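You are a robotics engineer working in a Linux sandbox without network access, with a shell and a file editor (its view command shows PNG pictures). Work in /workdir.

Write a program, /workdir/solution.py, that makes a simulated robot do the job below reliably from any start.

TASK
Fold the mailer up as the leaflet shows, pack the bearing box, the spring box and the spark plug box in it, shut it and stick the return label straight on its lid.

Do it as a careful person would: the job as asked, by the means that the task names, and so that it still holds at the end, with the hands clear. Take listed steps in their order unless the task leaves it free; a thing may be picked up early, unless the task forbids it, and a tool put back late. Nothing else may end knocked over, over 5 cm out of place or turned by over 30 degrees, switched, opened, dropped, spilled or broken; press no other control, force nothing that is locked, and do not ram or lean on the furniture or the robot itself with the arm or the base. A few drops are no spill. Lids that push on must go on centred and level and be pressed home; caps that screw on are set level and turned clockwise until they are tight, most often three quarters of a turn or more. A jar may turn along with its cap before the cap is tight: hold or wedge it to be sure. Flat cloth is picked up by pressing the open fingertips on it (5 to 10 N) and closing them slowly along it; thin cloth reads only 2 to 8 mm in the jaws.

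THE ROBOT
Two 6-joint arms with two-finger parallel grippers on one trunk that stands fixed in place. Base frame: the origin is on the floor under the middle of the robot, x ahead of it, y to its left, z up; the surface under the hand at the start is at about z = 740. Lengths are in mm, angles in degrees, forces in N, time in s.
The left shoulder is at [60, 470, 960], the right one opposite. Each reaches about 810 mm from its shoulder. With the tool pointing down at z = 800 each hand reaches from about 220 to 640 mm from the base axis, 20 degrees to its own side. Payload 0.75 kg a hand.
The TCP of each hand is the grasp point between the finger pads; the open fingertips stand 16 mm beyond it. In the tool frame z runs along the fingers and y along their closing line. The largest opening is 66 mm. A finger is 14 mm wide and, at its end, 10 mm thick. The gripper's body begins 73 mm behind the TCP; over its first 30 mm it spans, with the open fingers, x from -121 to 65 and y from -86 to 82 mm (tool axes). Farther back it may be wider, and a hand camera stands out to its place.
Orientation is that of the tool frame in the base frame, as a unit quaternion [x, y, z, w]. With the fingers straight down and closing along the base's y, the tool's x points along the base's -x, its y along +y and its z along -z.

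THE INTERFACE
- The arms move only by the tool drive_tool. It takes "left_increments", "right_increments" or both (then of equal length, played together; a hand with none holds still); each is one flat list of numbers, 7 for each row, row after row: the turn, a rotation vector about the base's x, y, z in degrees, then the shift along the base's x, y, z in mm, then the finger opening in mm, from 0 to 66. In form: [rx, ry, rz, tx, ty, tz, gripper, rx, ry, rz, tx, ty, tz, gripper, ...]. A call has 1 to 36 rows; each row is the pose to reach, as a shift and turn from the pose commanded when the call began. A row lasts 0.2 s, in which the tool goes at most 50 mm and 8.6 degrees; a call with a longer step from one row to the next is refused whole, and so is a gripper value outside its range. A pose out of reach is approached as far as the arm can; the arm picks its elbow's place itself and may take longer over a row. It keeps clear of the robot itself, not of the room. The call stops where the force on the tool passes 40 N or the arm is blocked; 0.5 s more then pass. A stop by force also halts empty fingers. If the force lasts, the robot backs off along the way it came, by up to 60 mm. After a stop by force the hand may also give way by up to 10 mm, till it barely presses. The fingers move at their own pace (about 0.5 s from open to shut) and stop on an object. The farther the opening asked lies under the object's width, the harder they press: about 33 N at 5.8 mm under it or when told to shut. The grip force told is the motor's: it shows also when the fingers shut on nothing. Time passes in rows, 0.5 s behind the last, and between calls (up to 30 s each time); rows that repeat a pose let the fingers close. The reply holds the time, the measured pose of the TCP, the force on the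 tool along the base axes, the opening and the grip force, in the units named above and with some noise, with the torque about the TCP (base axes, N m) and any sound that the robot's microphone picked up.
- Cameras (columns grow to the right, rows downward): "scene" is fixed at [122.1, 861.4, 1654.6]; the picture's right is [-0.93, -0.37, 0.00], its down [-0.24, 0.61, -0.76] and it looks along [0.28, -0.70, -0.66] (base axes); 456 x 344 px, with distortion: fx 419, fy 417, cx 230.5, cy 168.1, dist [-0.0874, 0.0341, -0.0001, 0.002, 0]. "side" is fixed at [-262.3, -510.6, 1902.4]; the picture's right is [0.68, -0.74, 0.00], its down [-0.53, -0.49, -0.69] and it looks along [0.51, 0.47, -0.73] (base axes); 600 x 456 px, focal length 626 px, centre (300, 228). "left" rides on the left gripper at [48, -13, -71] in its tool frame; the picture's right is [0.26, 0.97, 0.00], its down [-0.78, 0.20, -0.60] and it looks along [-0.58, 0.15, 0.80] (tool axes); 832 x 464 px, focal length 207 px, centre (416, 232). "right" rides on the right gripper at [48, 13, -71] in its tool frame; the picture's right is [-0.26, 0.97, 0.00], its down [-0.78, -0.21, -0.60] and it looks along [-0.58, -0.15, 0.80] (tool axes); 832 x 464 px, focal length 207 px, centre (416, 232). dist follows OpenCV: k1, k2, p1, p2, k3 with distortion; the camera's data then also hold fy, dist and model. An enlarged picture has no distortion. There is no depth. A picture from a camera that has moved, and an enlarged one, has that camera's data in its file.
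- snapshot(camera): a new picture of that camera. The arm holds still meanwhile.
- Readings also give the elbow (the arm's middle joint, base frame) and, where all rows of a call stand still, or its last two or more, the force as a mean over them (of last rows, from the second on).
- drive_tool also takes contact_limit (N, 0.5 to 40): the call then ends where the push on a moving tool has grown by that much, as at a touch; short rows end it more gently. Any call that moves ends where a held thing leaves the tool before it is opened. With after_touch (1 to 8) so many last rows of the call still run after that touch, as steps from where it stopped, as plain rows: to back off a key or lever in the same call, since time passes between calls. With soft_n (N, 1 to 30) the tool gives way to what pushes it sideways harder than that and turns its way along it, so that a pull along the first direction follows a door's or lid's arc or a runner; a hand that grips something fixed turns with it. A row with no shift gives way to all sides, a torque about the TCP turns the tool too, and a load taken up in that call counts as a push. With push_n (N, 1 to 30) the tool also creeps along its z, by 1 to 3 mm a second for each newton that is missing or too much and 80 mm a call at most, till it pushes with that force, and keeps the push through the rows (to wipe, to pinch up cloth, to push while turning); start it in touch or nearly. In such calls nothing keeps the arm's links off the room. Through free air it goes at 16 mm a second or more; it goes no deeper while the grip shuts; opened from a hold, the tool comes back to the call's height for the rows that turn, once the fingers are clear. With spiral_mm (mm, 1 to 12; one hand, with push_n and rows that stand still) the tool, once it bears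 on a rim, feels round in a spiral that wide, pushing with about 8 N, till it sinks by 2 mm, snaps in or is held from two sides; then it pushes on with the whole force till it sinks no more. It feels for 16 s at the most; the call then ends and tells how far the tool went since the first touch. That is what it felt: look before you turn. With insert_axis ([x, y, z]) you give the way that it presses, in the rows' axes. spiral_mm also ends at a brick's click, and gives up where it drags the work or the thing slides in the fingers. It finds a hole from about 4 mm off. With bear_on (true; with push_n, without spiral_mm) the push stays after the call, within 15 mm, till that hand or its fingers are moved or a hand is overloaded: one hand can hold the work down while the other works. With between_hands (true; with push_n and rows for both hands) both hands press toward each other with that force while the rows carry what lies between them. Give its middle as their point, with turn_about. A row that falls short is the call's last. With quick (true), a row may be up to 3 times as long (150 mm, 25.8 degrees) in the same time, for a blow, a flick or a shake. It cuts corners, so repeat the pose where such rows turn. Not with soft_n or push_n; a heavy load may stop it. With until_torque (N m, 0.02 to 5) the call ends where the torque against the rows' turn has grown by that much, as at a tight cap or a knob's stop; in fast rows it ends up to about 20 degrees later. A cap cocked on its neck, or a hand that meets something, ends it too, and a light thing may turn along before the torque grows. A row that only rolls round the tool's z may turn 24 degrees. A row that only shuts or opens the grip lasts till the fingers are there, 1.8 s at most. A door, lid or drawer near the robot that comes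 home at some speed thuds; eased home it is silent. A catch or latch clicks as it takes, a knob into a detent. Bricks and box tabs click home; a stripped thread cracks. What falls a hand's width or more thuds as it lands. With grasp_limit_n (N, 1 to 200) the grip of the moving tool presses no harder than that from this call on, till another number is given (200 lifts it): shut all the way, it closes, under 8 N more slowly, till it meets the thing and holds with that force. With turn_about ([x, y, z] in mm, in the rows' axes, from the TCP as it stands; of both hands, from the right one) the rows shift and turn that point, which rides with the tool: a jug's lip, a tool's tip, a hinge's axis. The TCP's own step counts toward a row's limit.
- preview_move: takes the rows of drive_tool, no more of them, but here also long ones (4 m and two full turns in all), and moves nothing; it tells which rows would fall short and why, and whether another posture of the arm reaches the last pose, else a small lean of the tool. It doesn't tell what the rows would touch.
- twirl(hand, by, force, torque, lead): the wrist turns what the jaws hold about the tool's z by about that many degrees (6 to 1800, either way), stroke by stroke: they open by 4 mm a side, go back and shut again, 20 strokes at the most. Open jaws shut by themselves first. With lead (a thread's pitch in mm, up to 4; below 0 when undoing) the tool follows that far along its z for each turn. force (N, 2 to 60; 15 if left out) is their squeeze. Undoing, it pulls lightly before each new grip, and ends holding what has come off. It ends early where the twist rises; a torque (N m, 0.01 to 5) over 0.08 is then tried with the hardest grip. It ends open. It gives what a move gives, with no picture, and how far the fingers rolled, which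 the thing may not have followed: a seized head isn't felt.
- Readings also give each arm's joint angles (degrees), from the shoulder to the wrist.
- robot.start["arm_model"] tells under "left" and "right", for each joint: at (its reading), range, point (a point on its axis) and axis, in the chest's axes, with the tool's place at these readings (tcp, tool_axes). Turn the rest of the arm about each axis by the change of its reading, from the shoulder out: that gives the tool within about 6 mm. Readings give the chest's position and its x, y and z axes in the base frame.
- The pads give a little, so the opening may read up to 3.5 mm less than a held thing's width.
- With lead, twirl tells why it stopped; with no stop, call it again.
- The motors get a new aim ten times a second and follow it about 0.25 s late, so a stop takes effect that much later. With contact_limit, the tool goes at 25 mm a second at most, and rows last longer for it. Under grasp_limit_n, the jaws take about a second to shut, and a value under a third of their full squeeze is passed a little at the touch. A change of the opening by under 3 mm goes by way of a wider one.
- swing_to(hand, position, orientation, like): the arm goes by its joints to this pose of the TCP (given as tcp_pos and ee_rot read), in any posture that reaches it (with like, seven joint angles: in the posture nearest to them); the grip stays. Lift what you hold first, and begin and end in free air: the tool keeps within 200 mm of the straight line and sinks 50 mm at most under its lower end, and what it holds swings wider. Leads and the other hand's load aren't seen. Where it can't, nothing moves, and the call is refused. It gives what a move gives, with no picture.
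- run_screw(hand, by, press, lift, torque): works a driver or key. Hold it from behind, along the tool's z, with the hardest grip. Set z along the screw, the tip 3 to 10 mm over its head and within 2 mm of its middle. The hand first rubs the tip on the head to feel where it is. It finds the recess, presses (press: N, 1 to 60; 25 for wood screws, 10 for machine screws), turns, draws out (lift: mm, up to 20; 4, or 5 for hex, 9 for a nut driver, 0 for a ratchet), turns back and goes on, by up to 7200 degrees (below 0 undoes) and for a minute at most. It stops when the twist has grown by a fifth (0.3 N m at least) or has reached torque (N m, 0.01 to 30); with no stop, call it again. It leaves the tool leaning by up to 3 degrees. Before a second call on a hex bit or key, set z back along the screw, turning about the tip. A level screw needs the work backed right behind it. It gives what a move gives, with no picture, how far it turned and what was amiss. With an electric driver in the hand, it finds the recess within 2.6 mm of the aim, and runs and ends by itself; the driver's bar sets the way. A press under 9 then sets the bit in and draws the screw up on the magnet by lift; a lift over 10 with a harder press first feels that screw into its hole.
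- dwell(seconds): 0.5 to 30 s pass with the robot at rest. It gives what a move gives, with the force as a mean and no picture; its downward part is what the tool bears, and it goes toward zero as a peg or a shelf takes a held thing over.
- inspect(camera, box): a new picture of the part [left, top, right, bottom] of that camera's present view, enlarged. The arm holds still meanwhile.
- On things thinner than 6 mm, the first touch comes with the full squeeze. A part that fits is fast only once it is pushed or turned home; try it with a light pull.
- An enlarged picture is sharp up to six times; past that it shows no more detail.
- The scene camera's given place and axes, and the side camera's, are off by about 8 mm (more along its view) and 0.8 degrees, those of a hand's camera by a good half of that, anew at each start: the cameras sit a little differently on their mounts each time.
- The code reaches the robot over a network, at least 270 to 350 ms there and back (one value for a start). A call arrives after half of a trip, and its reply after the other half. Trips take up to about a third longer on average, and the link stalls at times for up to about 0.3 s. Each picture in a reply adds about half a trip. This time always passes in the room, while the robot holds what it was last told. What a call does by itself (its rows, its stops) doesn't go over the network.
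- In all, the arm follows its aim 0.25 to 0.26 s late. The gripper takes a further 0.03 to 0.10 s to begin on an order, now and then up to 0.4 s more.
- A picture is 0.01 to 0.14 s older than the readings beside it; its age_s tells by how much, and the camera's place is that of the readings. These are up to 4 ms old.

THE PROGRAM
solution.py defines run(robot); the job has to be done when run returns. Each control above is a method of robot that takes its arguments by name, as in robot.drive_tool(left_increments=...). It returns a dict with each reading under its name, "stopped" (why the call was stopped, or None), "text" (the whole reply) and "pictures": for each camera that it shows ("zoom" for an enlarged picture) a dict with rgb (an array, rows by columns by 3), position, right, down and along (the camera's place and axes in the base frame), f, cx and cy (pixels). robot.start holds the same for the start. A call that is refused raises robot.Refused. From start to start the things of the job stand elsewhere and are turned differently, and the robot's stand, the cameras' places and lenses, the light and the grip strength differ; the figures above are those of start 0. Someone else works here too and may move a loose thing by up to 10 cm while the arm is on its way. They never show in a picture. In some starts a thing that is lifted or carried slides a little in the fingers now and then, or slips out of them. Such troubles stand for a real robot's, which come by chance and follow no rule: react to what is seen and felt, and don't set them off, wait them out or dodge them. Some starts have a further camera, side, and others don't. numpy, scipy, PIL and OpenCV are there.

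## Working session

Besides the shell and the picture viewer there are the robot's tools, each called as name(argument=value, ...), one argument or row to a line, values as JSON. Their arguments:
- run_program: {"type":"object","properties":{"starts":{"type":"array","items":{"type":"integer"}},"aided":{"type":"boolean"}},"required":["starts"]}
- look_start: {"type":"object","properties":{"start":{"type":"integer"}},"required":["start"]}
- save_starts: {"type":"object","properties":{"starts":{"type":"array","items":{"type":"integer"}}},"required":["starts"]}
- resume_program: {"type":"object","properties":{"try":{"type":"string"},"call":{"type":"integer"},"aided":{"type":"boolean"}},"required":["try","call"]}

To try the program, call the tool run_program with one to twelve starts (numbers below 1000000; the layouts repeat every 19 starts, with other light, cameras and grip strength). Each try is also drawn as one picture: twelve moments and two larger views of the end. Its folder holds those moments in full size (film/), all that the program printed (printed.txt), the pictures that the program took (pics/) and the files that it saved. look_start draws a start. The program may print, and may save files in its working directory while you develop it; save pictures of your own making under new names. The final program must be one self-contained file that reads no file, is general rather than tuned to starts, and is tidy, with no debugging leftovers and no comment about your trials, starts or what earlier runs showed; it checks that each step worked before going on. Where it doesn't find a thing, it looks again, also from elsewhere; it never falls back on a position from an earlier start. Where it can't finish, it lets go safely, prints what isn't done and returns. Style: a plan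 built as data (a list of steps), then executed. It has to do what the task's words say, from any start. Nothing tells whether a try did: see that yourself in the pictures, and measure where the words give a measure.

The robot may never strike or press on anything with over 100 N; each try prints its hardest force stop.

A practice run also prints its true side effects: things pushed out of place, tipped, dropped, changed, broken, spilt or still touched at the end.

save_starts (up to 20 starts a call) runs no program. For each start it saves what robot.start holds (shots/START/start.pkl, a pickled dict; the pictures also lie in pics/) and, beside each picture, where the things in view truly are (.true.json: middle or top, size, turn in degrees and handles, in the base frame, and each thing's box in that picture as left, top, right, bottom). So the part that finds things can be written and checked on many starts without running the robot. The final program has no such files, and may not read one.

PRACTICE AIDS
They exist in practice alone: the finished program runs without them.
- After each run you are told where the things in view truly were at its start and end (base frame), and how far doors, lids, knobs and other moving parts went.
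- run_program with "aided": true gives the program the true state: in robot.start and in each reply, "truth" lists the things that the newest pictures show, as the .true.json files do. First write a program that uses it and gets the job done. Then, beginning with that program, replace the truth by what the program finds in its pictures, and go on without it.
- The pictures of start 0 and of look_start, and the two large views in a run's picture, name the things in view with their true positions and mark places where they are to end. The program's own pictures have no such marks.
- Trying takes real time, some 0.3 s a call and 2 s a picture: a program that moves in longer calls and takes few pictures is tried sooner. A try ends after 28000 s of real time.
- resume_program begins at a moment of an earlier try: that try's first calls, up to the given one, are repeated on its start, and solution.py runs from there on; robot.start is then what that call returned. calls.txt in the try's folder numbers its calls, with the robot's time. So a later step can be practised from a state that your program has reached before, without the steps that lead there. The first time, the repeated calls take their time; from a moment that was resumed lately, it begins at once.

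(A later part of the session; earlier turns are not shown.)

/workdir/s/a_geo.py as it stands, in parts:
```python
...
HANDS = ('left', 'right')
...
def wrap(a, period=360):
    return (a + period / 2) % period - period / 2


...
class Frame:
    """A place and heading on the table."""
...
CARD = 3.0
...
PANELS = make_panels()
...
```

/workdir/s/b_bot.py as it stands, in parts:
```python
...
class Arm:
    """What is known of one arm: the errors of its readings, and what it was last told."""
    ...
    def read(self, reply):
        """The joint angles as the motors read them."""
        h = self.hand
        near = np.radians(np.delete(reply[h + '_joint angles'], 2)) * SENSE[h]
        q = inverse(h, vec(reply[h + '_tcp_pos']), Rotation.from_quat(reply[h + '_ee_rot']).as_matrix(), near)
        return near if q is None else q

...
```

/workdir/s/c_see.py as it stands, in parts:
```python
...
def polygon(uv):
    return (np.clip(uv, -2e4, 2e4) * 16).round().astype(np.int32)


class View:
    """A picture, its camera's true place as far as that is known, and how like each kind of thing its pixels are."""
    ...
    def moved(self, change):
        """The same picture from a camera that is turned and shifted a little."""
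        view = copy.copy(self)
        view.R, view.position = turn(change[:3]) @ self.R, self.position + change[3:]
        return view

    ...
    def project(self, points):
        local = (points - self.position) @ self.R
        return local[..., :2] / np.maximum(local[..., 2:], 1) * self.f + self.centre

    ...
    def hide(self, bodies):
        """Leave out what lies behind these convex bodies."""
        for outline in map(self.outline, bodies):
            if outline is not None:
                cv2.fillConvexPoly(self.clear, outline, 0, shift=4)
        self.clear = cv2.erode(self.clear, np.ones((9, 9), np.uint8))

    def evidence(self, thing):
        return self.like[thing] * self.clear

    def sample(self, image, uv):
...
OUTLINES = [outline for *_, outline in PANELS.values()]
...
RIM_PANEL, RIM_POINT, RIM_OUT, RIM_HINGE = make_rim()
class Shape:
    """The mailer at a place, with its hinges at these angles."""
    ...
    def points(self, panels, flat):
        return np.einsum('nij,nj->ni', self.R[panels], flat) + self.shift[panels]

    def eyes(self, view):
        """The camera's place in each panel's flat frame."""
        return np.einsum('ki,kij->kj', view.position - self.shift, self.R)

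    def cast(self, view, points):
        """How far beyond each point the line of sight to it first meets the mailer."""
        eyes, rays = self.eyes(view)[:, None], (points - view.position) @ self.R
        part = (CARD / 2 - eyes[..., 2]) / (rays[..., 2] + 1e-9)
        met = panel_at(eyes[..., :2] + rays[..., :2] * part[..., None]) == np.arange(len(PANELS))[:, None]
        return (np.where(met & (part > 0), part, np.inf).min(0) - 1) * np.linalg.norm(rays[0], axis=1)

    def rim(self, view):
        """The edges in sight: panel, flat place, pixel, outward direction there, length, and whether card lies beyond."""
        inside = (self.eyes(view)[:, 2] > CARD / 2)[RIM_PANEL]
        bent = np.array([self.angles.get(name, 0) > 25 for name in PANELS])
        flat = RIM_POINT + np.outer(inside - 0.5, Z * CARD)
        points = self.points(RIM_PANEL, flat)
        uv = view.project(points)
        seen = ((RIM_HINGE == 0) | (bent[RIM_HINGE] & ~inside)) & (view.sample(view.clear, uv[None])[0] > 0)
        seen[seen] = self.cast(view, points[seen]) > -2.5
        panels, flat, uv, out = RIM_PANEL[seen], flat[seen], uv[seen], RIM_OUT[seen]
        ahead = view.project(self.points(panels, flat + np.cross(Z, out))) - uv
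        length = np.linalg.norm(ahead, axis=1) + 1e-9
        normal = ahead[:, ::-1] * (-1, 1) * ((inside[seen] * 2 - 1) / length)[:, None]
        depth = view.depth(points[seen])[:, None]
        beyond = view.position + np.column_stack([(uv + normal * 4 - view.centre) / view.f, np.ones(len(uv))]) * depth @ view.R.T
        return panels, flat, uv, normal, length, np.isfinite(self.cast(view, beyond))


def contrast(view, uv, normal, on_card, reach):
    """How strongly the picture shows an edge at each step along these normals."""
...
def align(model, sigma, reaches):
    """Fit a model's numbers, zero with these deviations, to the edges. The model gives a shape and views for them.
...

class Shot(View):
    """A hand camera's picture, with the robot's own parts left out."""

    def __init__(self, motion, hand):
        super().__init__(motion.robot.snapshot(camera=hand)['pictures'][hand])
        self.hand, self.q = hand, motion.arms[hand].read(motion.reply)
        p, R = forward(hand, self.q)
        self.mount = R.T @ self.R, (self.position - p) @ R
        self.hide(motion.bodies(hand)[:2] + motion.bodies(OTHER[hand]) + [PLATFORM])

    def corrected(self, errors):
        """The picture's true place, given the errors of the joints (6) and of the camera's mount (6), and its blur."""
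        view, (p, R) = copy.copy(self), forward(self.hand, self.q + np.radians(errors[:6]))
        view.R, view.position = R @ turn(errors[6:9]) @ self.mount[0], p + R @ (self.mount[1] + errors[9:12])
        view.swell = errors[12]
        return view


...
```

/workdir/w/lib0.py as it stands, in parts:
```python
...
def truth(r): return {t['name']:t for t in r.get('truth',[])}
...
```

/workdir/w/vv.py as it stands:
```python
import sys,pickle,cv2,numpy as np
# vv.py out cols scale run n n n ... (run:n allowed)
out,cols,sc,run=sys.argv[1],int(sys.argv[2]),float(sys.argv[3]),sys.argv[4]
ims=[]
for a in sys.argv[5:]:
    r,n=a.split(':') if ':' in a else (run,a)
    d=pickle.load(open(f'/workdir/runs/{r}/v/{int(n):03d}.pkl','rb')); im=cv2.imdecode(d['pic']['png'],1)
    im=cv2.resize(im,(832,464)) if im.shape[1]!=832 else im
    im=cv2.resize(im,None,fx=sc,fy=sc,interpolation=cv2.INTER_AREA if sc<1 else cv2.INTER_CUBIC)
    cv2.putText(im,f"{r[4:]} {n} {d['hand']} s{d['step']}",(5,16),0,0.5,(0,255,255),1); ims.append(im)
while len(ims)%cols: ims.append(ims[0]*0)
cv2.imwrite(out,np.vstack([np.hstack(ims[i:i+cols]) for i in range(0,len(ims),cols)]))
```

```bash
cd /workdir; cat w/dry.py s/x_dry.py w/t3.py w/env.sh; grep -n -A12 'move the spark' runs/063_start2/log.txt | cut -c1-200 | head -20
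```

```text
import glob
for f in sorted(glob.glob('/workdir/s/[a-w]_*.py'))+['/workdir/s/x_dry.py']: exec(open(f).read())
LEAF={0:(801,41,-91),2:(787,62,-83),10:(761,61,-86),11:(688,77,-86),13:(761,181,-86),16:(791,-37,-82),5:(800,60,-90),14:(840,20,-90),15:(790,60,-90)}
_k=Flap.key
def _key(s,a,*x,**k):
    r=_k(s,a,*x,**k); r.a={'back' if 'wing' in s.panel else s.panel:a}; return r
Flap.key=_key
def _wrap(cls,name,f):
    g=getattr(cls,name)
    def w(s,*x,**k):
        r=g(s,*x,**k); r.a=f(*x); return r
    setattr(cls,name,w)
_wrap(Folding,'bear',lambda p,a,*x:dict(a))
_wrap(Folding,'side_key',lambda h,o,t,i,*x:{f'{h} outer':o,f'{h} top':t,f'{h} inner':i})
_wrap(Shutting,'tuck_key',lambda l,t,*x:{'lid':l,'tuck':t})
_wrap(Shutting,'lid_key',lambda l,*x:{'lid':l,'tuck':90})
RES={'lift the lid end':{'back':5.5},'raise the back wall':{'back':42},'lift the front edge':{'front':11},'raise the front wall':{'front':50},'fold the back wall up':{'back':84},'fold the front wall up':{'front':86},
 'stand the back wall upright':{'back':88},'crease the tuck':{'tuck':50},'shut the lid':{'lid':90,'tuck':90}}
for h in HANDS: RES.update({f'fold the {h} front ear in':{f'{h} front ear':92},f'fold the {h} back ear in':{f'{h} back ear':92,'back':78},f'lift the {h} side flap':{f'{h} top':5,f'{h} inner':11},f'roll the {h} side over and lock it':{f'{h} {n}':90 for n in('outer','top','inner')},f'fold the {h} wing in':{f'{h} wing':93}})
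class DryJob(Job):
    TRIES=1
    def __init__(s,k):
        Job.__init__(s,DryMotion()); s.m.job=s; T=layout(k); F=lambda n,z=TABLE:Frame(*T[n]['centre'][:2],T[n]['yaw'],z)
        s.mailer=F('mailer'); s.label=F('return label',815); s.boxes={n:F(n) for n in BOXES}; s.leaflet=Frame(*LEAF.get(k,(765,60,-90))).moved(y=-96); s.live={}; s.busy=None; s.drags=0; s.moved=0
    def shoot(s,*h): s.m.time+=1+len(h)*.5; return []
    def track(s,hinges):
        if hinges: s.angles.update(RES[s.step.what])
        s.live={}
    def find_label(s,v): pass
    def check_grip(s,n): pass
    def drag(s,g): s.drags+=1; Job.drag(s,g)
    def pick(s,n,l): s.busy=n; s.first=True; s.moved+=len(l)>1; return Job.pick(s,n,l)
    def go(s,frame=None,*a,**k): s.last=frame; Job.go(s,frame,*a,**k)
    def find_box(s,n,v):
        if not s.first: s.boxes[n]=s.last or s.mailer.moved(SLOTS[n][0],4,90); s.busy=None
        s.first=False; return 1
def dry(k,sel=lambda i,st:True,skip=(),limit=10):
    j=DryJob(k)
    for i,st in enumerate(make_plan()):
        j.step=st; j.m.limit=limit if sel(i,st) else -99; t=j.m.time
        try: j.perform(st)
        except Failed as e: print(k,i,'FAILED',st.what,e); return j
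        r=j.m.report(skip)
        if r: print(k,i,st.what,'|',r)
    print(k,'time',round(j.m.time),'drags',j.drags,'staged',j.moved,[j.station(n).origin[:2].astype(int).tolist() for n in('back','front','ears','tray')])
    return j
def search_best(f,x0,sd,n=400,seed=0):
    r=np.random.default_rng(seed)
    def val(x):
        d=f(x)
        return -1e3 if d is None else -4*np.log(np.exp(-np.clip(list(d.values()),-40,60)/4).sum())
    x=vec(x0); v=val(x); s=1.
    for i in range(n):
        y=x+r.normal(size=len(x))*sd*s*(r.random(len(x))<.6); w=val(y)
        if w>v: x,v=y,w
        s=max(.12,1-i/n)
    d=f(x); print(x.round(0),round(v,1),[(k,round(c)) for k,c in sorted(d.items(),key=lambda i:i[1])[:6]] if d else None); return x
# offline checker
import pickle,sys
sys.path.insert(0,'/workdir/w')
from lay import layout
np.set_printoptions(precision=1, suppress=True, linewidth=200)
SAMP={n:pave(p[3],6) for n,p in PANELS.items()}
_G={}
PN=['fing','fing','rail','cube','d405','wrist']
def gmodel(g):
    g=round(g/4)*4
    if g not in _G:
        out=[]
        for V in gripper_parts(g):
            H=ConvexHull(V); E={tuple(sorted((s[i],s[i-1]))) for s in H.simplices for i in range(3)}
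            P=np.array([V[a]+(V[b]-V[a])*t for a,b in E for t in np.linspace(0,1,int(np.linalg.norm(V[a]-V[b])/14)+2)])
            out.append((np.unique(H.equations.round(5),axis=0),P,V))
        _G[g]=out
    return _G[g]
def dd(P,E): return (P@E[:,:3].T+E[:,3]).max(1).min()
def clear(state,M,angles,obst={},moving=HANDS):
    out={}; placed=fold_up(angles); W={}
    cards={n:M.out(SAMP[n]@R.T+t) for n,(R,t) in placed.items()}
    for h,(q,g) in state.items():
        p,R,pts,_=chain(h,q); p=p+R[:,2]*TIP; W[h]=(p,R,gmodel(g),pts); out[h,'joint','limit']=leeway(q)
    for h,(p,R,G,pts) in W.items():
        loc={n:(P-p)@R for n,P in cards.items()}
        for (E,P,V),pn in zip(G,PN):
            def put(k,d): out[h,pn,k]=min(d,out.get((h,pn,k),1e9))
            c=V.mean(0); r=np.linalg.norm(V-c,axis=1).max()+25
            for n,L in loc.items():
                if pn=='fing' and cards[n][:,2].max()<TABLE+4: continue
                L=L[((L-c)**2).sum(1)<r*r]
                if len(L): put(n,dd(L,E)-1.5)
            Q=p+P@R.T
            if pn!='fing': put('table',Q[:,2].min()-TABLE)
            if h in moving:
                for n,E2 in obst.items(): put(n,dd(Q,E2))
            if h=='left' and 'right' in W:
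                p2,R2,G2,pts2=W['right']
                if np.linalg.norm(p2-p)>420: continue
                L=(Q-p2)@R2
                for (E2,P2,V2),pn2 in zip(G2,PN):
                    put('R'+pn2,max(dd(L,E2),-99)); put('R'+pn2,dd((p2+P2@R2.T-p)@R,E))
        F=pts[2]+(pts[3]-pts[2])*np.linspace(0,1,8)[:,None]
        out[h,'arm','platform']=np.maximum(F[:,0]-178,F[:,2]-836).min()-42
    return out
def picture(state,M,angles,s=.75):
    views=[(X,-Y,Z),(X,-Z,-Y),(Y,-Z,X)]; ims=[]
    for k,(a,b,d) in enumerate(views):
        im=np.full((int((480 if k==0 else 330)*s),int(620*s),3),255,np.uint8); o=np.array([310,300 if k<2 else 300])*s
        items=[(p[3]@R.T+t,(90,150,200)) for (n,p),(R,t) in zip(PANELS.items(),fold_up(angles).values())]
        items.append((M.into(block((100,178),(-300,400),(773,836))),(200,200,200)))
        for h,(q,g) in state.items():
            p,R=forward(h,q); p=p+R[:,2]*TIP
            items+=[(M.into(p+V@R.T),(90,200,90) if h=='left' else (220,140,110)) for V in gripper_parts(g)]
        for P,c in sorted(items,key=lambda i:(i[0]@d).mean()):
            uv=(np.c_[P@a,P@b]*s+o).astype(np.int32)
            if c!=(90,150,200): uv=cv2.convexHull(uv)
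            ov=im.copy(); cv2.fillPoly(ov,[uv],c); im=cv2.addWeighted(ov,.55,im,.45,0); cv2.polylines(im,[uv],True,(0,0,0),1)
        ims.append(im)
    return np.vstack(ims)
class Rb:
    class Refused(Exception): pass
class DryMotion(Motion):
    "angles follow the keys that carry them (key.a)"
    def __init__(s):
        s.arms={h:Arm(h) for h in HANDS}; s.time=0; s.shots=[]; s.limit=10; s.robot=Rb; s.worst={}; s.stride=2; s.open={'left':0,'right':0}
        for h,a in s.arms.items():
            k=gaze(h,*FAR_EYES[0]); a.q=inverse(h,k.p-k.R[:,2]*TIP,k.R); a.push=np.zeros(3); a.grip=66
    def go(s,frame,keys,carrying=False):
        routes={}; marks={}
        for h,ks in keys.items():
            a=s.arms[h]; st=a.q,a.push,a.grip; rows=[]
            try:
              for i,k in enumerate(ks):
                r=a.route(frame,ks[i:],count=1); a.q,a.push,a.grip=r[-1]; rows+=r
                if hasattr(k,'a') and not k.swing: marks[len(rows)-1]=k.a
            finally: a.q,a.push,a.grip=st
            routes[h]=rows
        n=max(map(len,routes.values())); J=s.job
        obst=dict(leaflet=J.leaflet.out(LEAFLET),feeder=J.label.out(FEEDER[0]),label=J.label.out(FEEDER[1]),platform=PLATFORM,**{b.split()[0]:F.out(box_body(b)) for b,F in J.boxes.items() if b!=J.busy}); obst={k:faces(v) for k,v in obst.items()}
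        A=dict(J.angles); A.update(J.live)
        for i in range(n):
            for h,r in routes.items(): a=s.arms[h]; a.q,a.push,a.grip=r[min(i,len(r)-1)]
            if marks and i>=min(marks): J.live.update({m:np.interp(i,list(marks),[v.get(m,A[m]) for v in marks.values()]) for m in marks[min(marks)]}); A.update(J.live)
            st={h:(a.q,a.grip) for h,a in s.arms.items()}
            if s.limit>-50 and (i%s.stride==0 or i==n-1):
                for k,d in clear(st,J.mailer,A,obst,routes).items():
                    if d<s.worst.get(k,(s.limit+8*(k[2]=='platform'),))[0]: s.worst[k]=(d,len(s.shots),i)
        s.time+=n*.2+.9; s.shots.append((st,J.mailer,A))
    def report(s,skip=()):
        w=[(k,v) for k,v in sorted(s.worst.items(),key=lambda x:x[1][0]) if not any(f(k) for f in skip)]; s.worst={}
        return ' '.join(f"{k[0][0]}.{k[1]}/{k[2].replace('right ','r').replace('left ','l')}={d:.0f}#{g}@{i}" for k,(d,g,i) in w[:7])
    def measured(s,h): return s.arms[h].tips()
    def opening(s,h): return s.open[h]
    def verify(s,h): pass
    def wait(s,t): s.time+=t
    def draw(s,idx,f='/workdir/w/a.png'): cv2.imwrite(f,np.hstack([picture(*s.shots[i]) for i in idx]))
exec(open('/workdir/w/dry.py').read())
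if sys.argv[1]=='env':
    SAMP={n:p[:1] for n,p in SAMP.items()}
    for k in sys.argv[2:]: j=dry(int(k),skip=[lambda k:k[2] in PANELS or k[2]=='table' or k[2][0]=='R' or k[1:]==('fing','label')],limit=6)
else: j=dry(int(sys.argv[1]),lambda i,s:str(i) in sys.argv[2:])
(OMP_NUM_THREADS=1 python3 w/t3.py env 0 1 2 3 4 5 6 7 8 9 > w/o1.txt 2>&1 &  OMP_NUM_THREADS=1 python3 w/t3.py env 10 11 12 13 14 15 16 17 18 > w/o2.txt 2>&1; wait); cat w/o1.txt w/o2.txt | grep -v "pack the spark plug box | l.fing/[bs][a-z]*=-\?[012]#[0-9@]* l.fing/[bs][a-z]*=-\?[012]#[0-9@]*$" | grep -v "front [a-z]* | r.rail/platform=\(9\|1.\)#[0-9@]*$"
16:== 2 t120 move the spark plug box out of the way
17-        t125 l[-190,-113,245] e[1,1,0] g66 r[223,6,245] e[1,-2,0] g66
18-    look[24, 25] [ 344.1  -67.8 -106.5]  
19-        t132 l[1,-1,111] e[1,-1,1] g66
20-    box [26] spark plug box [463.2 231.7 103.7] 1.0 [ 3. -3.] 0 z [740.0, 762.0] tilt 0
21-        t138 l[4,-3,8] e[4,-3,-2]
22-        t141 l[465,235,840] e[2,3,0] g12
23-        t144 l[-188,-113,246] e[2,0,1] g66 r[223,6,246] e[1,-2,1] g66
24-    look[27, 28] [ 344.1  -67.8 -106.5]  
25-        t152 l[0,2,109] e[0,2,-1] g66
26-    box [29] spark plug box [512.  275.7  94.1] 0.98 [ 4. -3.] 0 z [740.0, 764.0] tilt 90
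27-        t156 l[2,2,110] e[2,2,0] g66
28-    box [30] spark plug box [512.  275.2  94.4] 1.0 [ 4. -4.] 0 z [740.0, 764.0] tilt 90
```

```bash
cd /workdir; python3 w/vv.py /tmp/a.png 2 0.8 063_start2 26 29; sed -n 1,3p runs/063_start2/calls.txt; awk '$2>128 && $2<145' runs/063_start2/calls.txt | cut -c1-250; ls runs/063_start2 | tr '\n' ' '
```

```text
1 0.9 s swing_to
2 2.0 s swing_to
3 5.9 s drive_tool
63 132.1 s drive_tool
64 133.4 s dwell
65 133.7 s snapshot
66 138.0 s drive_tool
67 140.9 s drive_tool
68 144.4 s drive_tool
calls.txt film film.png log.txt looks.pkl pics printed.txt solution.py state0.pkl state1.pkl state10.pkl state11.pkl state12.pkl state13.pkl state2.pkl state3.pkl state4.pkl state5.pkl state6.pkl state7.pkl state8.pkl state9.pkl v 
```

View /tmp/a.png

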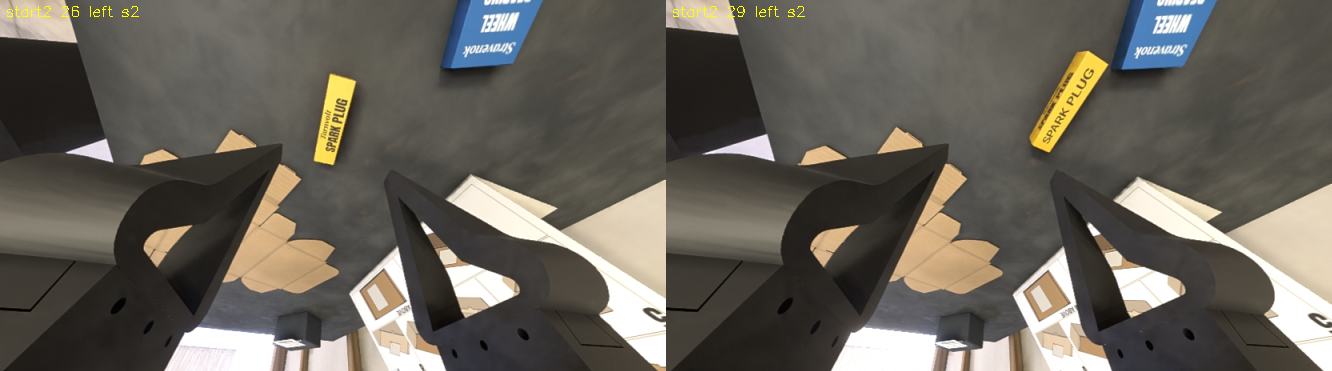

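```bash
cd /workdir; cp -r s old/s_063
python3 - <<'E'
import re
p='/workdir/s/c_see.py'; s=open(p).read()
s=s.replace('''class Shot(View):''','''def cover(views, shape):
    """How much card the pictures show within the shape's outline, less what else they show there."""
    total = 0
    for view in views:
        mask = np.zeros_like(view.clear)
        for outline, R, shift in zip(OUTLINES, shape.R, shape.shift):
            cv2.fillPoly(mask, [polygon(view.project(outline @ R.T + shift))], 1, shift=4)
        total += cv2.mean(view.evidence('mailer'), mask)[0] * cv2.countNonZero(mask)
    return total


def likeness(views, shape):
    """The cover, and what the pictures show of the shape's edges."""
    total = cover(views, shape)
    for view in views:
        _, _, uv, normal, length, on_card = shape.rim(view)
        if len(uv):
            steps, drop = contrast(view, uv, normal, on_card, 2.5)
            total += 30 * (np.clip((drop * (1 - (steps / 4) ** 2)).max(1) / 1.2, 0, 1) - 0.5) @ length
    return total


def shove(views, shape, strides):
    """Move the shape over the table till it covers the card in the pictures."""
    best = cover(views, shape)
    for stride in strides:
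        for _ in range(12):
            tries = [Shape(shape.place.moved(*step), shape.angles) for step in np.vstack([np.eye(3), -np.eye(3)]) * stride * (1, 1, 0.4)]
            covers = [cover(views, other) for other in tries]
            if max(covers) <= best:
                break
            shape, best = tries[np.argmax(covers)], max(covers)
    return shape


def flex(views, shape, hinge):
    """Turn one hinge to the angle that the pictures bear out best."""
    now = shape.angles[hinge]
    return max((Shape(shape.place, {**shape.angles, hinge: a}) for a in (now, *np.arange(-20 * ('ear' in hinge), 126, 4.0))),
               key=lambda other: likeness(views, other) - abs(other.angles[hinge] - now))


def refine(views, shape, hinges, reaches):
    """Fit place and angles to the edges; also tells the share of the edges that are seen in their places."""
    def model(x):
        angles = dict(zip(shape.angles, list(shape.angles.values()) + x[3:len(PANELS) + 2]))
        return Shape(shape.place.moved(*x[:3]), angles), list(map(View.moved, views, x[len(PANELS) + 2:].reshape(-1, 6)))
    play = [8 if hinge in hinges else 3 if abs(a) > 3 else 0.3 for hinge, a in shape.angles.items()]
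    x, _, hits = align(model, np.r_[8, 8, 3, play, ([0.12] * 3 + [0.6] * 3) * len(views)], reaches)
    return model(x)[0], hits.mean()


def follow(views, shape, expected):
    """The mailer as it is now, from how it was and the angles that some hinges may have been bent to."""
    fits = []
    for guess in ({}, expected)[:1 + bool(expected)]:
        fit = shove(views, Shape(shape.place, {**shape.angles, **guess}), (20, 8, 3))
        for reaches in (10, 7, 5, 3), (5, 3):
            fit = refine(views, fit, expected, reaches)[0]
            for hinge in expected:
                fit = flex(views, fit, hinge)
        fits.append(refine(views, fit, expected, (4, 3, 2, 2)))
    return max(fits, key=lambda fit: likeness(views, fit[0]))


class Shot(View):''')
s=s.replace('''        self.clear = cv2.erode(self.clear, np.ones((9, 9), np.uint8))

    def evidence(self, thing):
        return self.like[thing] * self.clear
''','''        self.clear = cv2.erode(self.clear, np.ones((9, 9), np.uint8))
        self.like = {thing: like * self.clear for thing, like in self.like.items()}
''')
s=re.sub(r"view\.evidence\(([^)]*)\)",r"view.like[\1]",s)
open(p,'w').write(s)
E
cat > w/tr.py <<'E'
import glob,pickle,sys,time
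for f in sorted(glob.glob('/workdir/s/[a-w]_*.py')): exec(open(f).read())
np.set_printoptions(precision=1, suppress=True, linewidth=200)
def short(A): return ' '.join(f"{''.join(w[0] for w in n.split()) if ' ' in n else n}={a:.0f}" for n,a in A.items() if abs(a)>=1.5)
def f3(F): return np.r_[F.origin[:2],F.yaw]
class FM(Motion):
    def __init__(s,d):
        s.arms={h:Arm(h) for h in HANDS}; s.reply=d['reply']; s.robot=s; s.d=d
    def snapshot(s,camera): p=dict(s.d['pic']); p['rgb']=cv2.imdecode(p['png'],1)[:,:,::-1]; return {'pictures':{camera:p}}
def load(run,n):
    d=pickle.load(open(f'/workdir/runs/{run}/v/{n:03d}.pkl','rb')); v=Shot(FM(d),d['hand']); v.bgr=cv2.imdecode(d['pic']['png'],1); v.truth=d['truth']
    return v.corrected(d['errors'][d['hand']]) if d['errors'] else v
def looks(run):
    out=[]
    with open(f'/workdir/runs/{run}/looks.pkl','rb') as f:
        try:
            while 1: out.append(pickle.load(f))
        except EOFError: return out
def overlay(v,shape,sc=2,box=None,col=(0,255,0)):
    im=v.bgr.copy(); im[v.clear==0]//=2; im=cv2.resize(im,None,fx=sc,fy=sc,interpolation=cv2.INTER_CUBIC)
    _,_,uv,_,_,on=shape.rim(v)
    for p,o in zip(uv,on): cv2.circle(im,tuple((((p+.5)*sc-.5)*16).astype(int)),16,(255,0,255) if o else col,-1,cv2.LINE_AA,4)
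    x0,y0,x1,y1=box or (200,0,640,300)
    return im[y0*sc:y1*sc,x0*sc:x1*sc]
def mont(ims,cols,f='/tmp/a.png'):
    while len(ims)%cols: ims.append(ims[0]*0)
    cv2.imwrite(f,np.vstack([np.hstack(ims[i:i+cols]) for i in range(0,len(ims),cols)]))
E
cat > w/t5.py <<'E'
exec(open('/workdir/w/tr.py').read())
EXP={4:{'back':5},5:{'back':28,'lid':0},7:{'front':8},8:{'front':53},9:{'back':87,'lid':0,'left back ear':-11,'right back ear':-11},10:{'front':87,'left front ear':-9,'right front ear':-9},12:{'right front ear':91,'front':90},13:{'right back ear':93,'back':75,'right front ear':85}}
for run in sys.argv[1:]:
    L=looks(run); A=L[0]['before'][1]; done=0
    for l in L:
        if l['step']==13 and done: break
        done=l['step']==13
        V=[load(run,n) for n in l['pics']]; t=time.time(); ex=EXP[l['step']] if l['hinges'] else {}
        S,h=follow(V,Shape(Frame(*l['before'][0]),A),ex); A=S.angles; e=f3(S.place)-l['pose']; e[2]=wrap(e[2])
        print(l['step'],l['pics'],f'{time.time()-t:.1f}s hit {h:.2f}',e,{n:(round(A[n],1),l['angles'][n]) for n in ex if 0}or'',short({n:A[n]-a for n,a in l['angles'].items()}))
E
OMP_NUM_THREADS=1 python3 w/t5.py 063_start0 > /tmp/o1 & OMP_NUM_THREADS=1 python3 w/t5.py 063_start5 > /tmp/o2; wait; cat /tmp/o1 /tmp/o2
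```

```text
0 [20, 21] 0.7s hit 0.96 [-0.5  0.1 -0. ]  
2 [24, 25] 0.6s hit 0.96 [-0.5  0.2  0. ]  
3 [28, 29] 0.6s hit 0.96 [-0.7  0.1  0. ]  
3 [30, 31] 0.9s hit 0.96 [-0.5 -0.3 -0. ]  
3 [32, 33] 0.8s hit 0.96 [-0.9  0.  -0. ]  
4 [34] 0.4s hit 0.98 [-0.9  0.6 -0.1]  
4 [35] 1.7s hit 0.98 [-1.   0.6 -0.1]  
5 [36] 2.0s hit 0.97 [-0.8  0.3 -0.1]  
6 [37, 38] 0.6s hit 0.94 [-0.5  0.1 -0. ]  
7 [39] 0.4s hit 0.90 [-0.7 -0.7  0. ]  
7 [40] 1.6s hit 0.92 [-0.4 -1.   0.1]  
8 [41] 1.5s hit 0.93 [-0.6 -0.8  0. ]  
9 [42, 43] 0.7s hit 0.95 [-0.8 -0.1 -0. ]  
9 [44] 0.4s hit 0.95 [-0.5  0.2 -0.1]  
9 [45] 4.6s hit 0.89 [-0.5  0.6  0. ]  back=-3 lid=4 lbe=-13 rbe=2
10 [46] 3.3s hit 0.90 [-1.3  0.8 -0. ]  front=-2 back=-2 lid=3 lfe=-9 lbe=-13 rbe=2
11 [47, 48] 0.6s hit 0.87 [-0.6  0.  -0.1]  back=-2 lid=2
11 [49, 50] 0.7s hit 0.87 [-2.1 -0.1 -0.5]  front=-2 back=-3 lid=2
11 [51, 52] 0.7s hit 0.85 [-0.9 -0.7  0. ]  front=-2 back=-4 lid=2
12 [53] 0.4s hit 0.83 [-2.  -1.1  0.4]  front=-4 back=-2 lid=2 rfe=4
12 [54] 2.6s hit 0.87 [-1.9 -0.9  0.3]  front=-4 back=-2 lid=2
13 [55] 3.9s hit 0.90 [-1.9 -1.   0.3]  front=-4 back=-2 lid=2 rfe=3 rbe=106
0 [20, 21] 0.6s hit 0.95 [-0.   0.3  0. ]  
2 [24, 25] 0.6s hit 0.95 [-0.   0.2  0.1]  
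3 [28, 29] 0.6s hit 0.95 [-0.1  0.4  0. ]  
3 [30, 31] 0.8s hit 0.95 [ 0.5  0.5 -0. ]  
3 [32, 33] 0.7s hit 0.93 [0.5 0.2 0. ]  
3 [34, 35] 0.7s hit 0.95 [ 0.2 -0.5 -0. ]  
3 [36, 37] 0.6s hit 0.97 [-0.4 -0.5 -0. ]  
4 [38] 0.2s hit 0.94 [-0.2 -0.2  0.1]  
4 [39] 1.5s hit 0.96 [0.3 0.3 0.1]  
5 [40] 2.5s hit 0.92 [0.4 0.4 0.1]  
6 [41, 42] 0.4s hit 0.94 [ 0.2 -0.5  0.1]  
7 [43] 0.3s hit 0.89 [ 0.1 -1.3 -0.1]  
7 [44] 1.8s hit 0.91 [ 0.1 -1.7  0. ]  
8 [45] 1.7s hit 0.93 [-0.  -1.6 -0. ]  
9 [46, 47] 0.6s hit 0.95 [-0.1 -0.9  0.1]  
9 [48] 0.4s hit 0.94 [0.2 0.2 0.1]  
9 [49] 4.7s hit 0.90 [0.6 0.3 0.2]  back=-3 lid=4 lbe=-11 rbe=8
10 [50] 3.0s hit 0.77 [-0.2  0.7  0.2]  front=-2 back=-2 lid=4 lfe=-8 lbe=-11 rbe=8
11 [51, 52] 0.6s hit 0.79 [-0.  -0.8  0.1]  back=-3 lid=3 rbe=8
11 [53, 54] 0.7s hit 0.85 [ 0.  -0.4  0.1]  front=-2 back=-6 rbe=8
11 [55, 56] 0.6s hit 0.85 [ 0.2 -0.9 -0. ]  front=-2 back=-6 rbe=8
12 [57] 0.4s hit 0.86 [-0.8 -1.3  0.3]  back=-2 lid=2 rbe=8
12 [58] 2.5s hit 0.86 [-0.4 -1.3  0.4]  back=-2 lid=2 rfe=2 rbe=8
13 [59] 3.5s hit 0.93 [-0.8 -1.5  0.2]  back=-2 lid=2 rfe=2 rbe=105
```

```bash
cd /workdir; cat > /tmp/q.py <<'E'
exec(open('/workdir/w/tr.py').read())
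ims=[]
for run,idx in (('063_start0',(51,52,53)),('063_start5',(55,56,59))):
  L=looks(run)
  for n in idx:
    l=[l for l in L if n in l['pics']][0]; v=load(run,n); A=dict(l['angles'])
    if l['step']==13: A['right back ear']=94
    ims.append(overlay(v,Shape(Frame(*l['pose']),A),3,(290,0,500,260)))
mont(ims,3)
E
python3 /tmp/q.py
```

```text
(no output)
```

View /tmp/a.png

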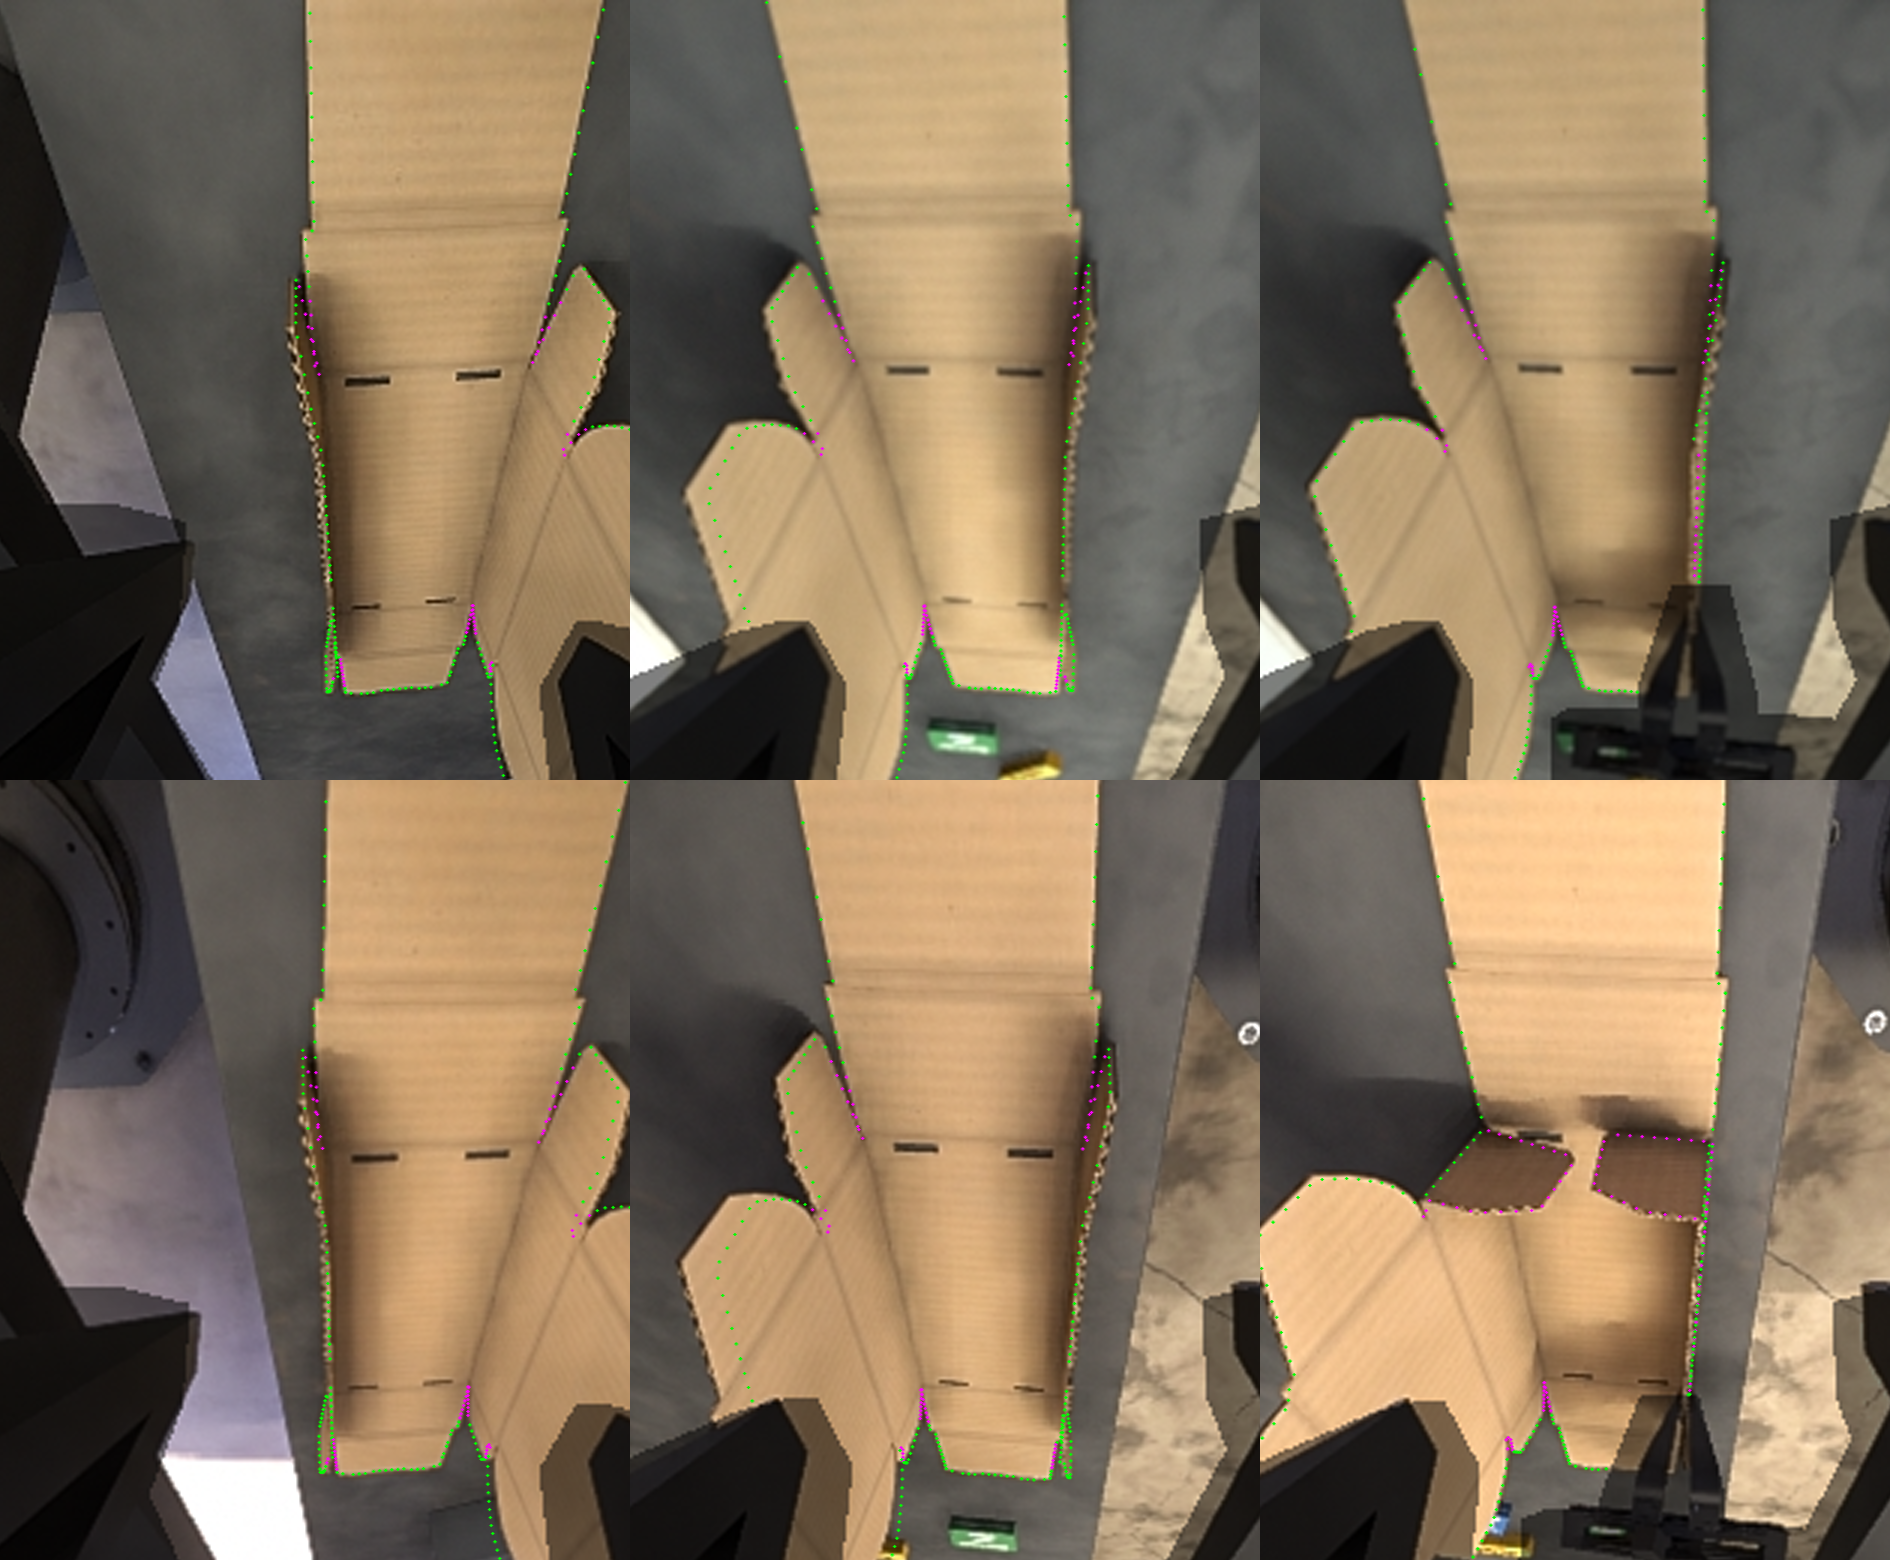

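```bash
cd /workdir; python3 - <<'E'
p='/workdir/s/c_see.py'; s=open(p).read()
old=s[s.index("        inside = (self.eyes(view)"):s.index("        points = self.points(RIM_PANEL, flat)")]
new='''        sight = self.eyes(view)[RIM_PANEL] - RIM_POINT
        inside, bent = sight[:, 2] > 0, np.array([self.angles.get(name, 0) > 25 for name in PANELS])
        cut_shows = ((sight * RIM_OUT).sum(1) > 0) & ((self.R[RIM_PANEL, 2] * RIM_OUT).sum(1) > 0.4) & (RIM_HINGE == 0)
        flat = RIM_POINT + np.outer((inside ^ cut_shows) - 0.5, Z * CARD)
'''
s=s.replace(old,new).replace("self.cast(view, points[seen]) > -2.5","self.cast(view, self.points(RIM_PANEL, RIM_POINT + RIM_OUT)[seen]) > -2.5")
open(p,'w').write(s)
E
cat > w/t5.py <<'E'
exec(open('/workdir/w/tr.py').read())
TN={'front wall':'front','back wall':'back','lid':'lid','tuck flap':'tuck'}
for _h in HANDS: TN.update({f'{_h} {a}':f'{_h} {b}' for a,b in (('outer wall','outer'),('wall top','top'),('inner wall','inner'),('front ear','front ear'),('back ear','back ear'),('lid wing','wing'))})
EXP={4:{'back':5},5:{'back':28,'lid':0},7:{'front':8},8:{'front':53},9:{'back':87,'lid':0,'left back ear':-11,'right back ear':-11},10:{'front':87,'left front ear':-9,'right front ear':-9},12:{'right front ear':91,'front':90},13:{'right back ear':93,'back':75,'right front ear':85}}
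for run in sys.argv[1:]:
    L=looks(run); A=L[0]['before'][1]; done=0
    for l in L:
        if l['step']==13 and done: break
        if l['step']<4: continue
        done=l['step']==13
        V=[load(run,n) for n in l['pics']]; t=time.time(); ex=EXP[l['step']] if l['hinges'] else {}
        T={TN[k[7:]]:t['now'] for v in V for k,t in v.truth.items() if k[7:] in TN}
        S,h=follow(V,Shape(Frame(*l['before'][0]),A),ex); A=S.angles; e=f3(S.place)-l['pose']; e[2]=wrap(e[2])
        print(l['step'],l['pics'],f'hit {h:.2f}',e,short({n:A[n]-a for n,a in T.items()}))
E
OMP_NUM_THREADS=1 python3 w/t5.py 063_start0 > /tmp/o1 & OMP_NUM_THREADS=1 python3 w/t5.py 063_start2 > /tmp/o2; wait; paste /tmp/o1 /tmp/o2 | expand -t 70
```

```text
4 [34] hit 0.98 [-0.9  0.6 -0.1]                                      4 [38] hit 0.97 [-0.4  0.5 -0.3] 
4 [35] hit 0.97 [-1.   0.6 -0.1]                                      4 [39] hit 0.97 [-0.8  0.7 -0.3] 
5 [36] hit 0.96 [-0.8  0.2 -0. ]                                      5 [40] hit 0.89 [-1.  -0.  -0.4] 
6 [37, 38] hit 0.94 [-0.5 -0.   0. ]                                  6 [41, 42] hit 0.92 [-0.3 -0.5 -0.2] 
7 [39] hit 0.91 [-0.7 -0.8 -0. ]                                      7 [43] hit 0.85 [ 0.  -1.1 -0.1] 
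7 [40] hit 0.91 [-0.4 -1.   0.1]                                      7 [44] hit 0.89 [-0.  -1.  -0.1] 
8 [41] hit 0.92 [-0.6 -1.   0. ]                                      8 [45] hit 0.87 [-0.  -1.2 -0.1] 
9 [42, 43] hit 0.95 [-0.9 -0.2  0. ]                                  9 [46, 47] hit 0.92 [-0.6 -0.5 -0.2] 
9 [44] hit 0.95 [-0.5  0.1 -0.1] front=2                              9 [48] hit 0.90 [-0.9  0.2 -0.4] front=3
9 [45] hit 0.90 [-0.6  0.6 -0. ] rbe=15 front=2                       9 [49] hit 0.91 [-1.2  0.6 -0.3] lw=-2 front=4
10 [46] hit 0.80 [-1.1  0.9  0. ] rbe=15                              10 [50] hit 0.88 [-0.8  0.5 -0.2] lw=-2
11 [47, 48] hit 0.78 [-0.5 -0.   0. ]                                 11 [51, 52] hit 0.86 [-0.3 -0.3 -0.2] lw=-2 lid=-2
11 [49, 50] hit 0.81 [-2.  -0.  -0.5]                                 11 [53, 54] hit 0.86 [-0.4  0.1 -0.3] lw=-2
11 [51, 52] hit 0.79 [-0.9 -0.2  0.1] lfe=2                           11 [55, 56] hit 0.86 [-0.5 -0.9 -0.1] lw=-2
12 [53] hit 0.80 [-0.6 -1.2  0.1] lfe=2 rfe=4                         12 [57] hit 0.86 [-0.  -2.4 -0.1] back=2 lid=-2 lw=-2
12 [54] hit 0.77 [-0.8 -1.3 -0. ] lfe=2 rfe=-94                       12 [58] hit 0.88 [-0.1 -2.3 -0.1] back=2 lid=-2 rfe=-95
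13 [55] hit 0.90 [-1.1 -1.4  0.1] front=-2 lfe=2                      13 [59] hit 0.88 [ 0.4 -1.2 -0. ] back=2 rfe=-78
```

```bash
cd /workdir; cat > /tmp/q.py <<'E'
exec(open('/workdir/w/tr.py').read())
run='063_start0'; n=54
l=[l for l in looks(run) if n in l['pics']][0]; v=load(run,n); S=Shape(Frame(*l['pose']),l['angles'])
for a in range(-20,126,6):
    s=Shape(S.place,{**S.angles,'right front ear':a}); c=cover([v],s); r=s.rim(v); print(a,round(c),round(likeness([v],s)-c),(r[0]==list(PANELS).index('right front ear')).sum(),end=' | ')
mont([overlay(v,S,4,(290,0,500,260)),overlay(v,Shape(S.place,{**S.angles,'right front ear':-4}),4,(290,0,500,260))],2)
E
python3 /tmp/q.py
```

```text
-20 22893 1350 22 | -14 22989 1385 22 | -8 23124 1626 22 | -2 23193 1611 22 | 4 23187 1485 22 | 10 23187 1358 22 | 16 23187 1326 22 | 22 23187 1321 22 | 28 23187 1363 31 | 34 23187 1372 31 | 40 23187 1372 31 | 46 23187 1388 31 | 52 23187 1418 31 | 58 23187 1455 31 | 64 23187 1540 31 | 70 23187 1579 31 | 76 23187 1592 31 | 82 23187 1588 31 | 88 23187 1580 31 | 94 23187 1565 31 | 100 23187 1498 31 | 106 23187 1413 31 | 112 23187 1352 31 | 118 23187 1336 31 | 124 23187 1331 31 | 
```

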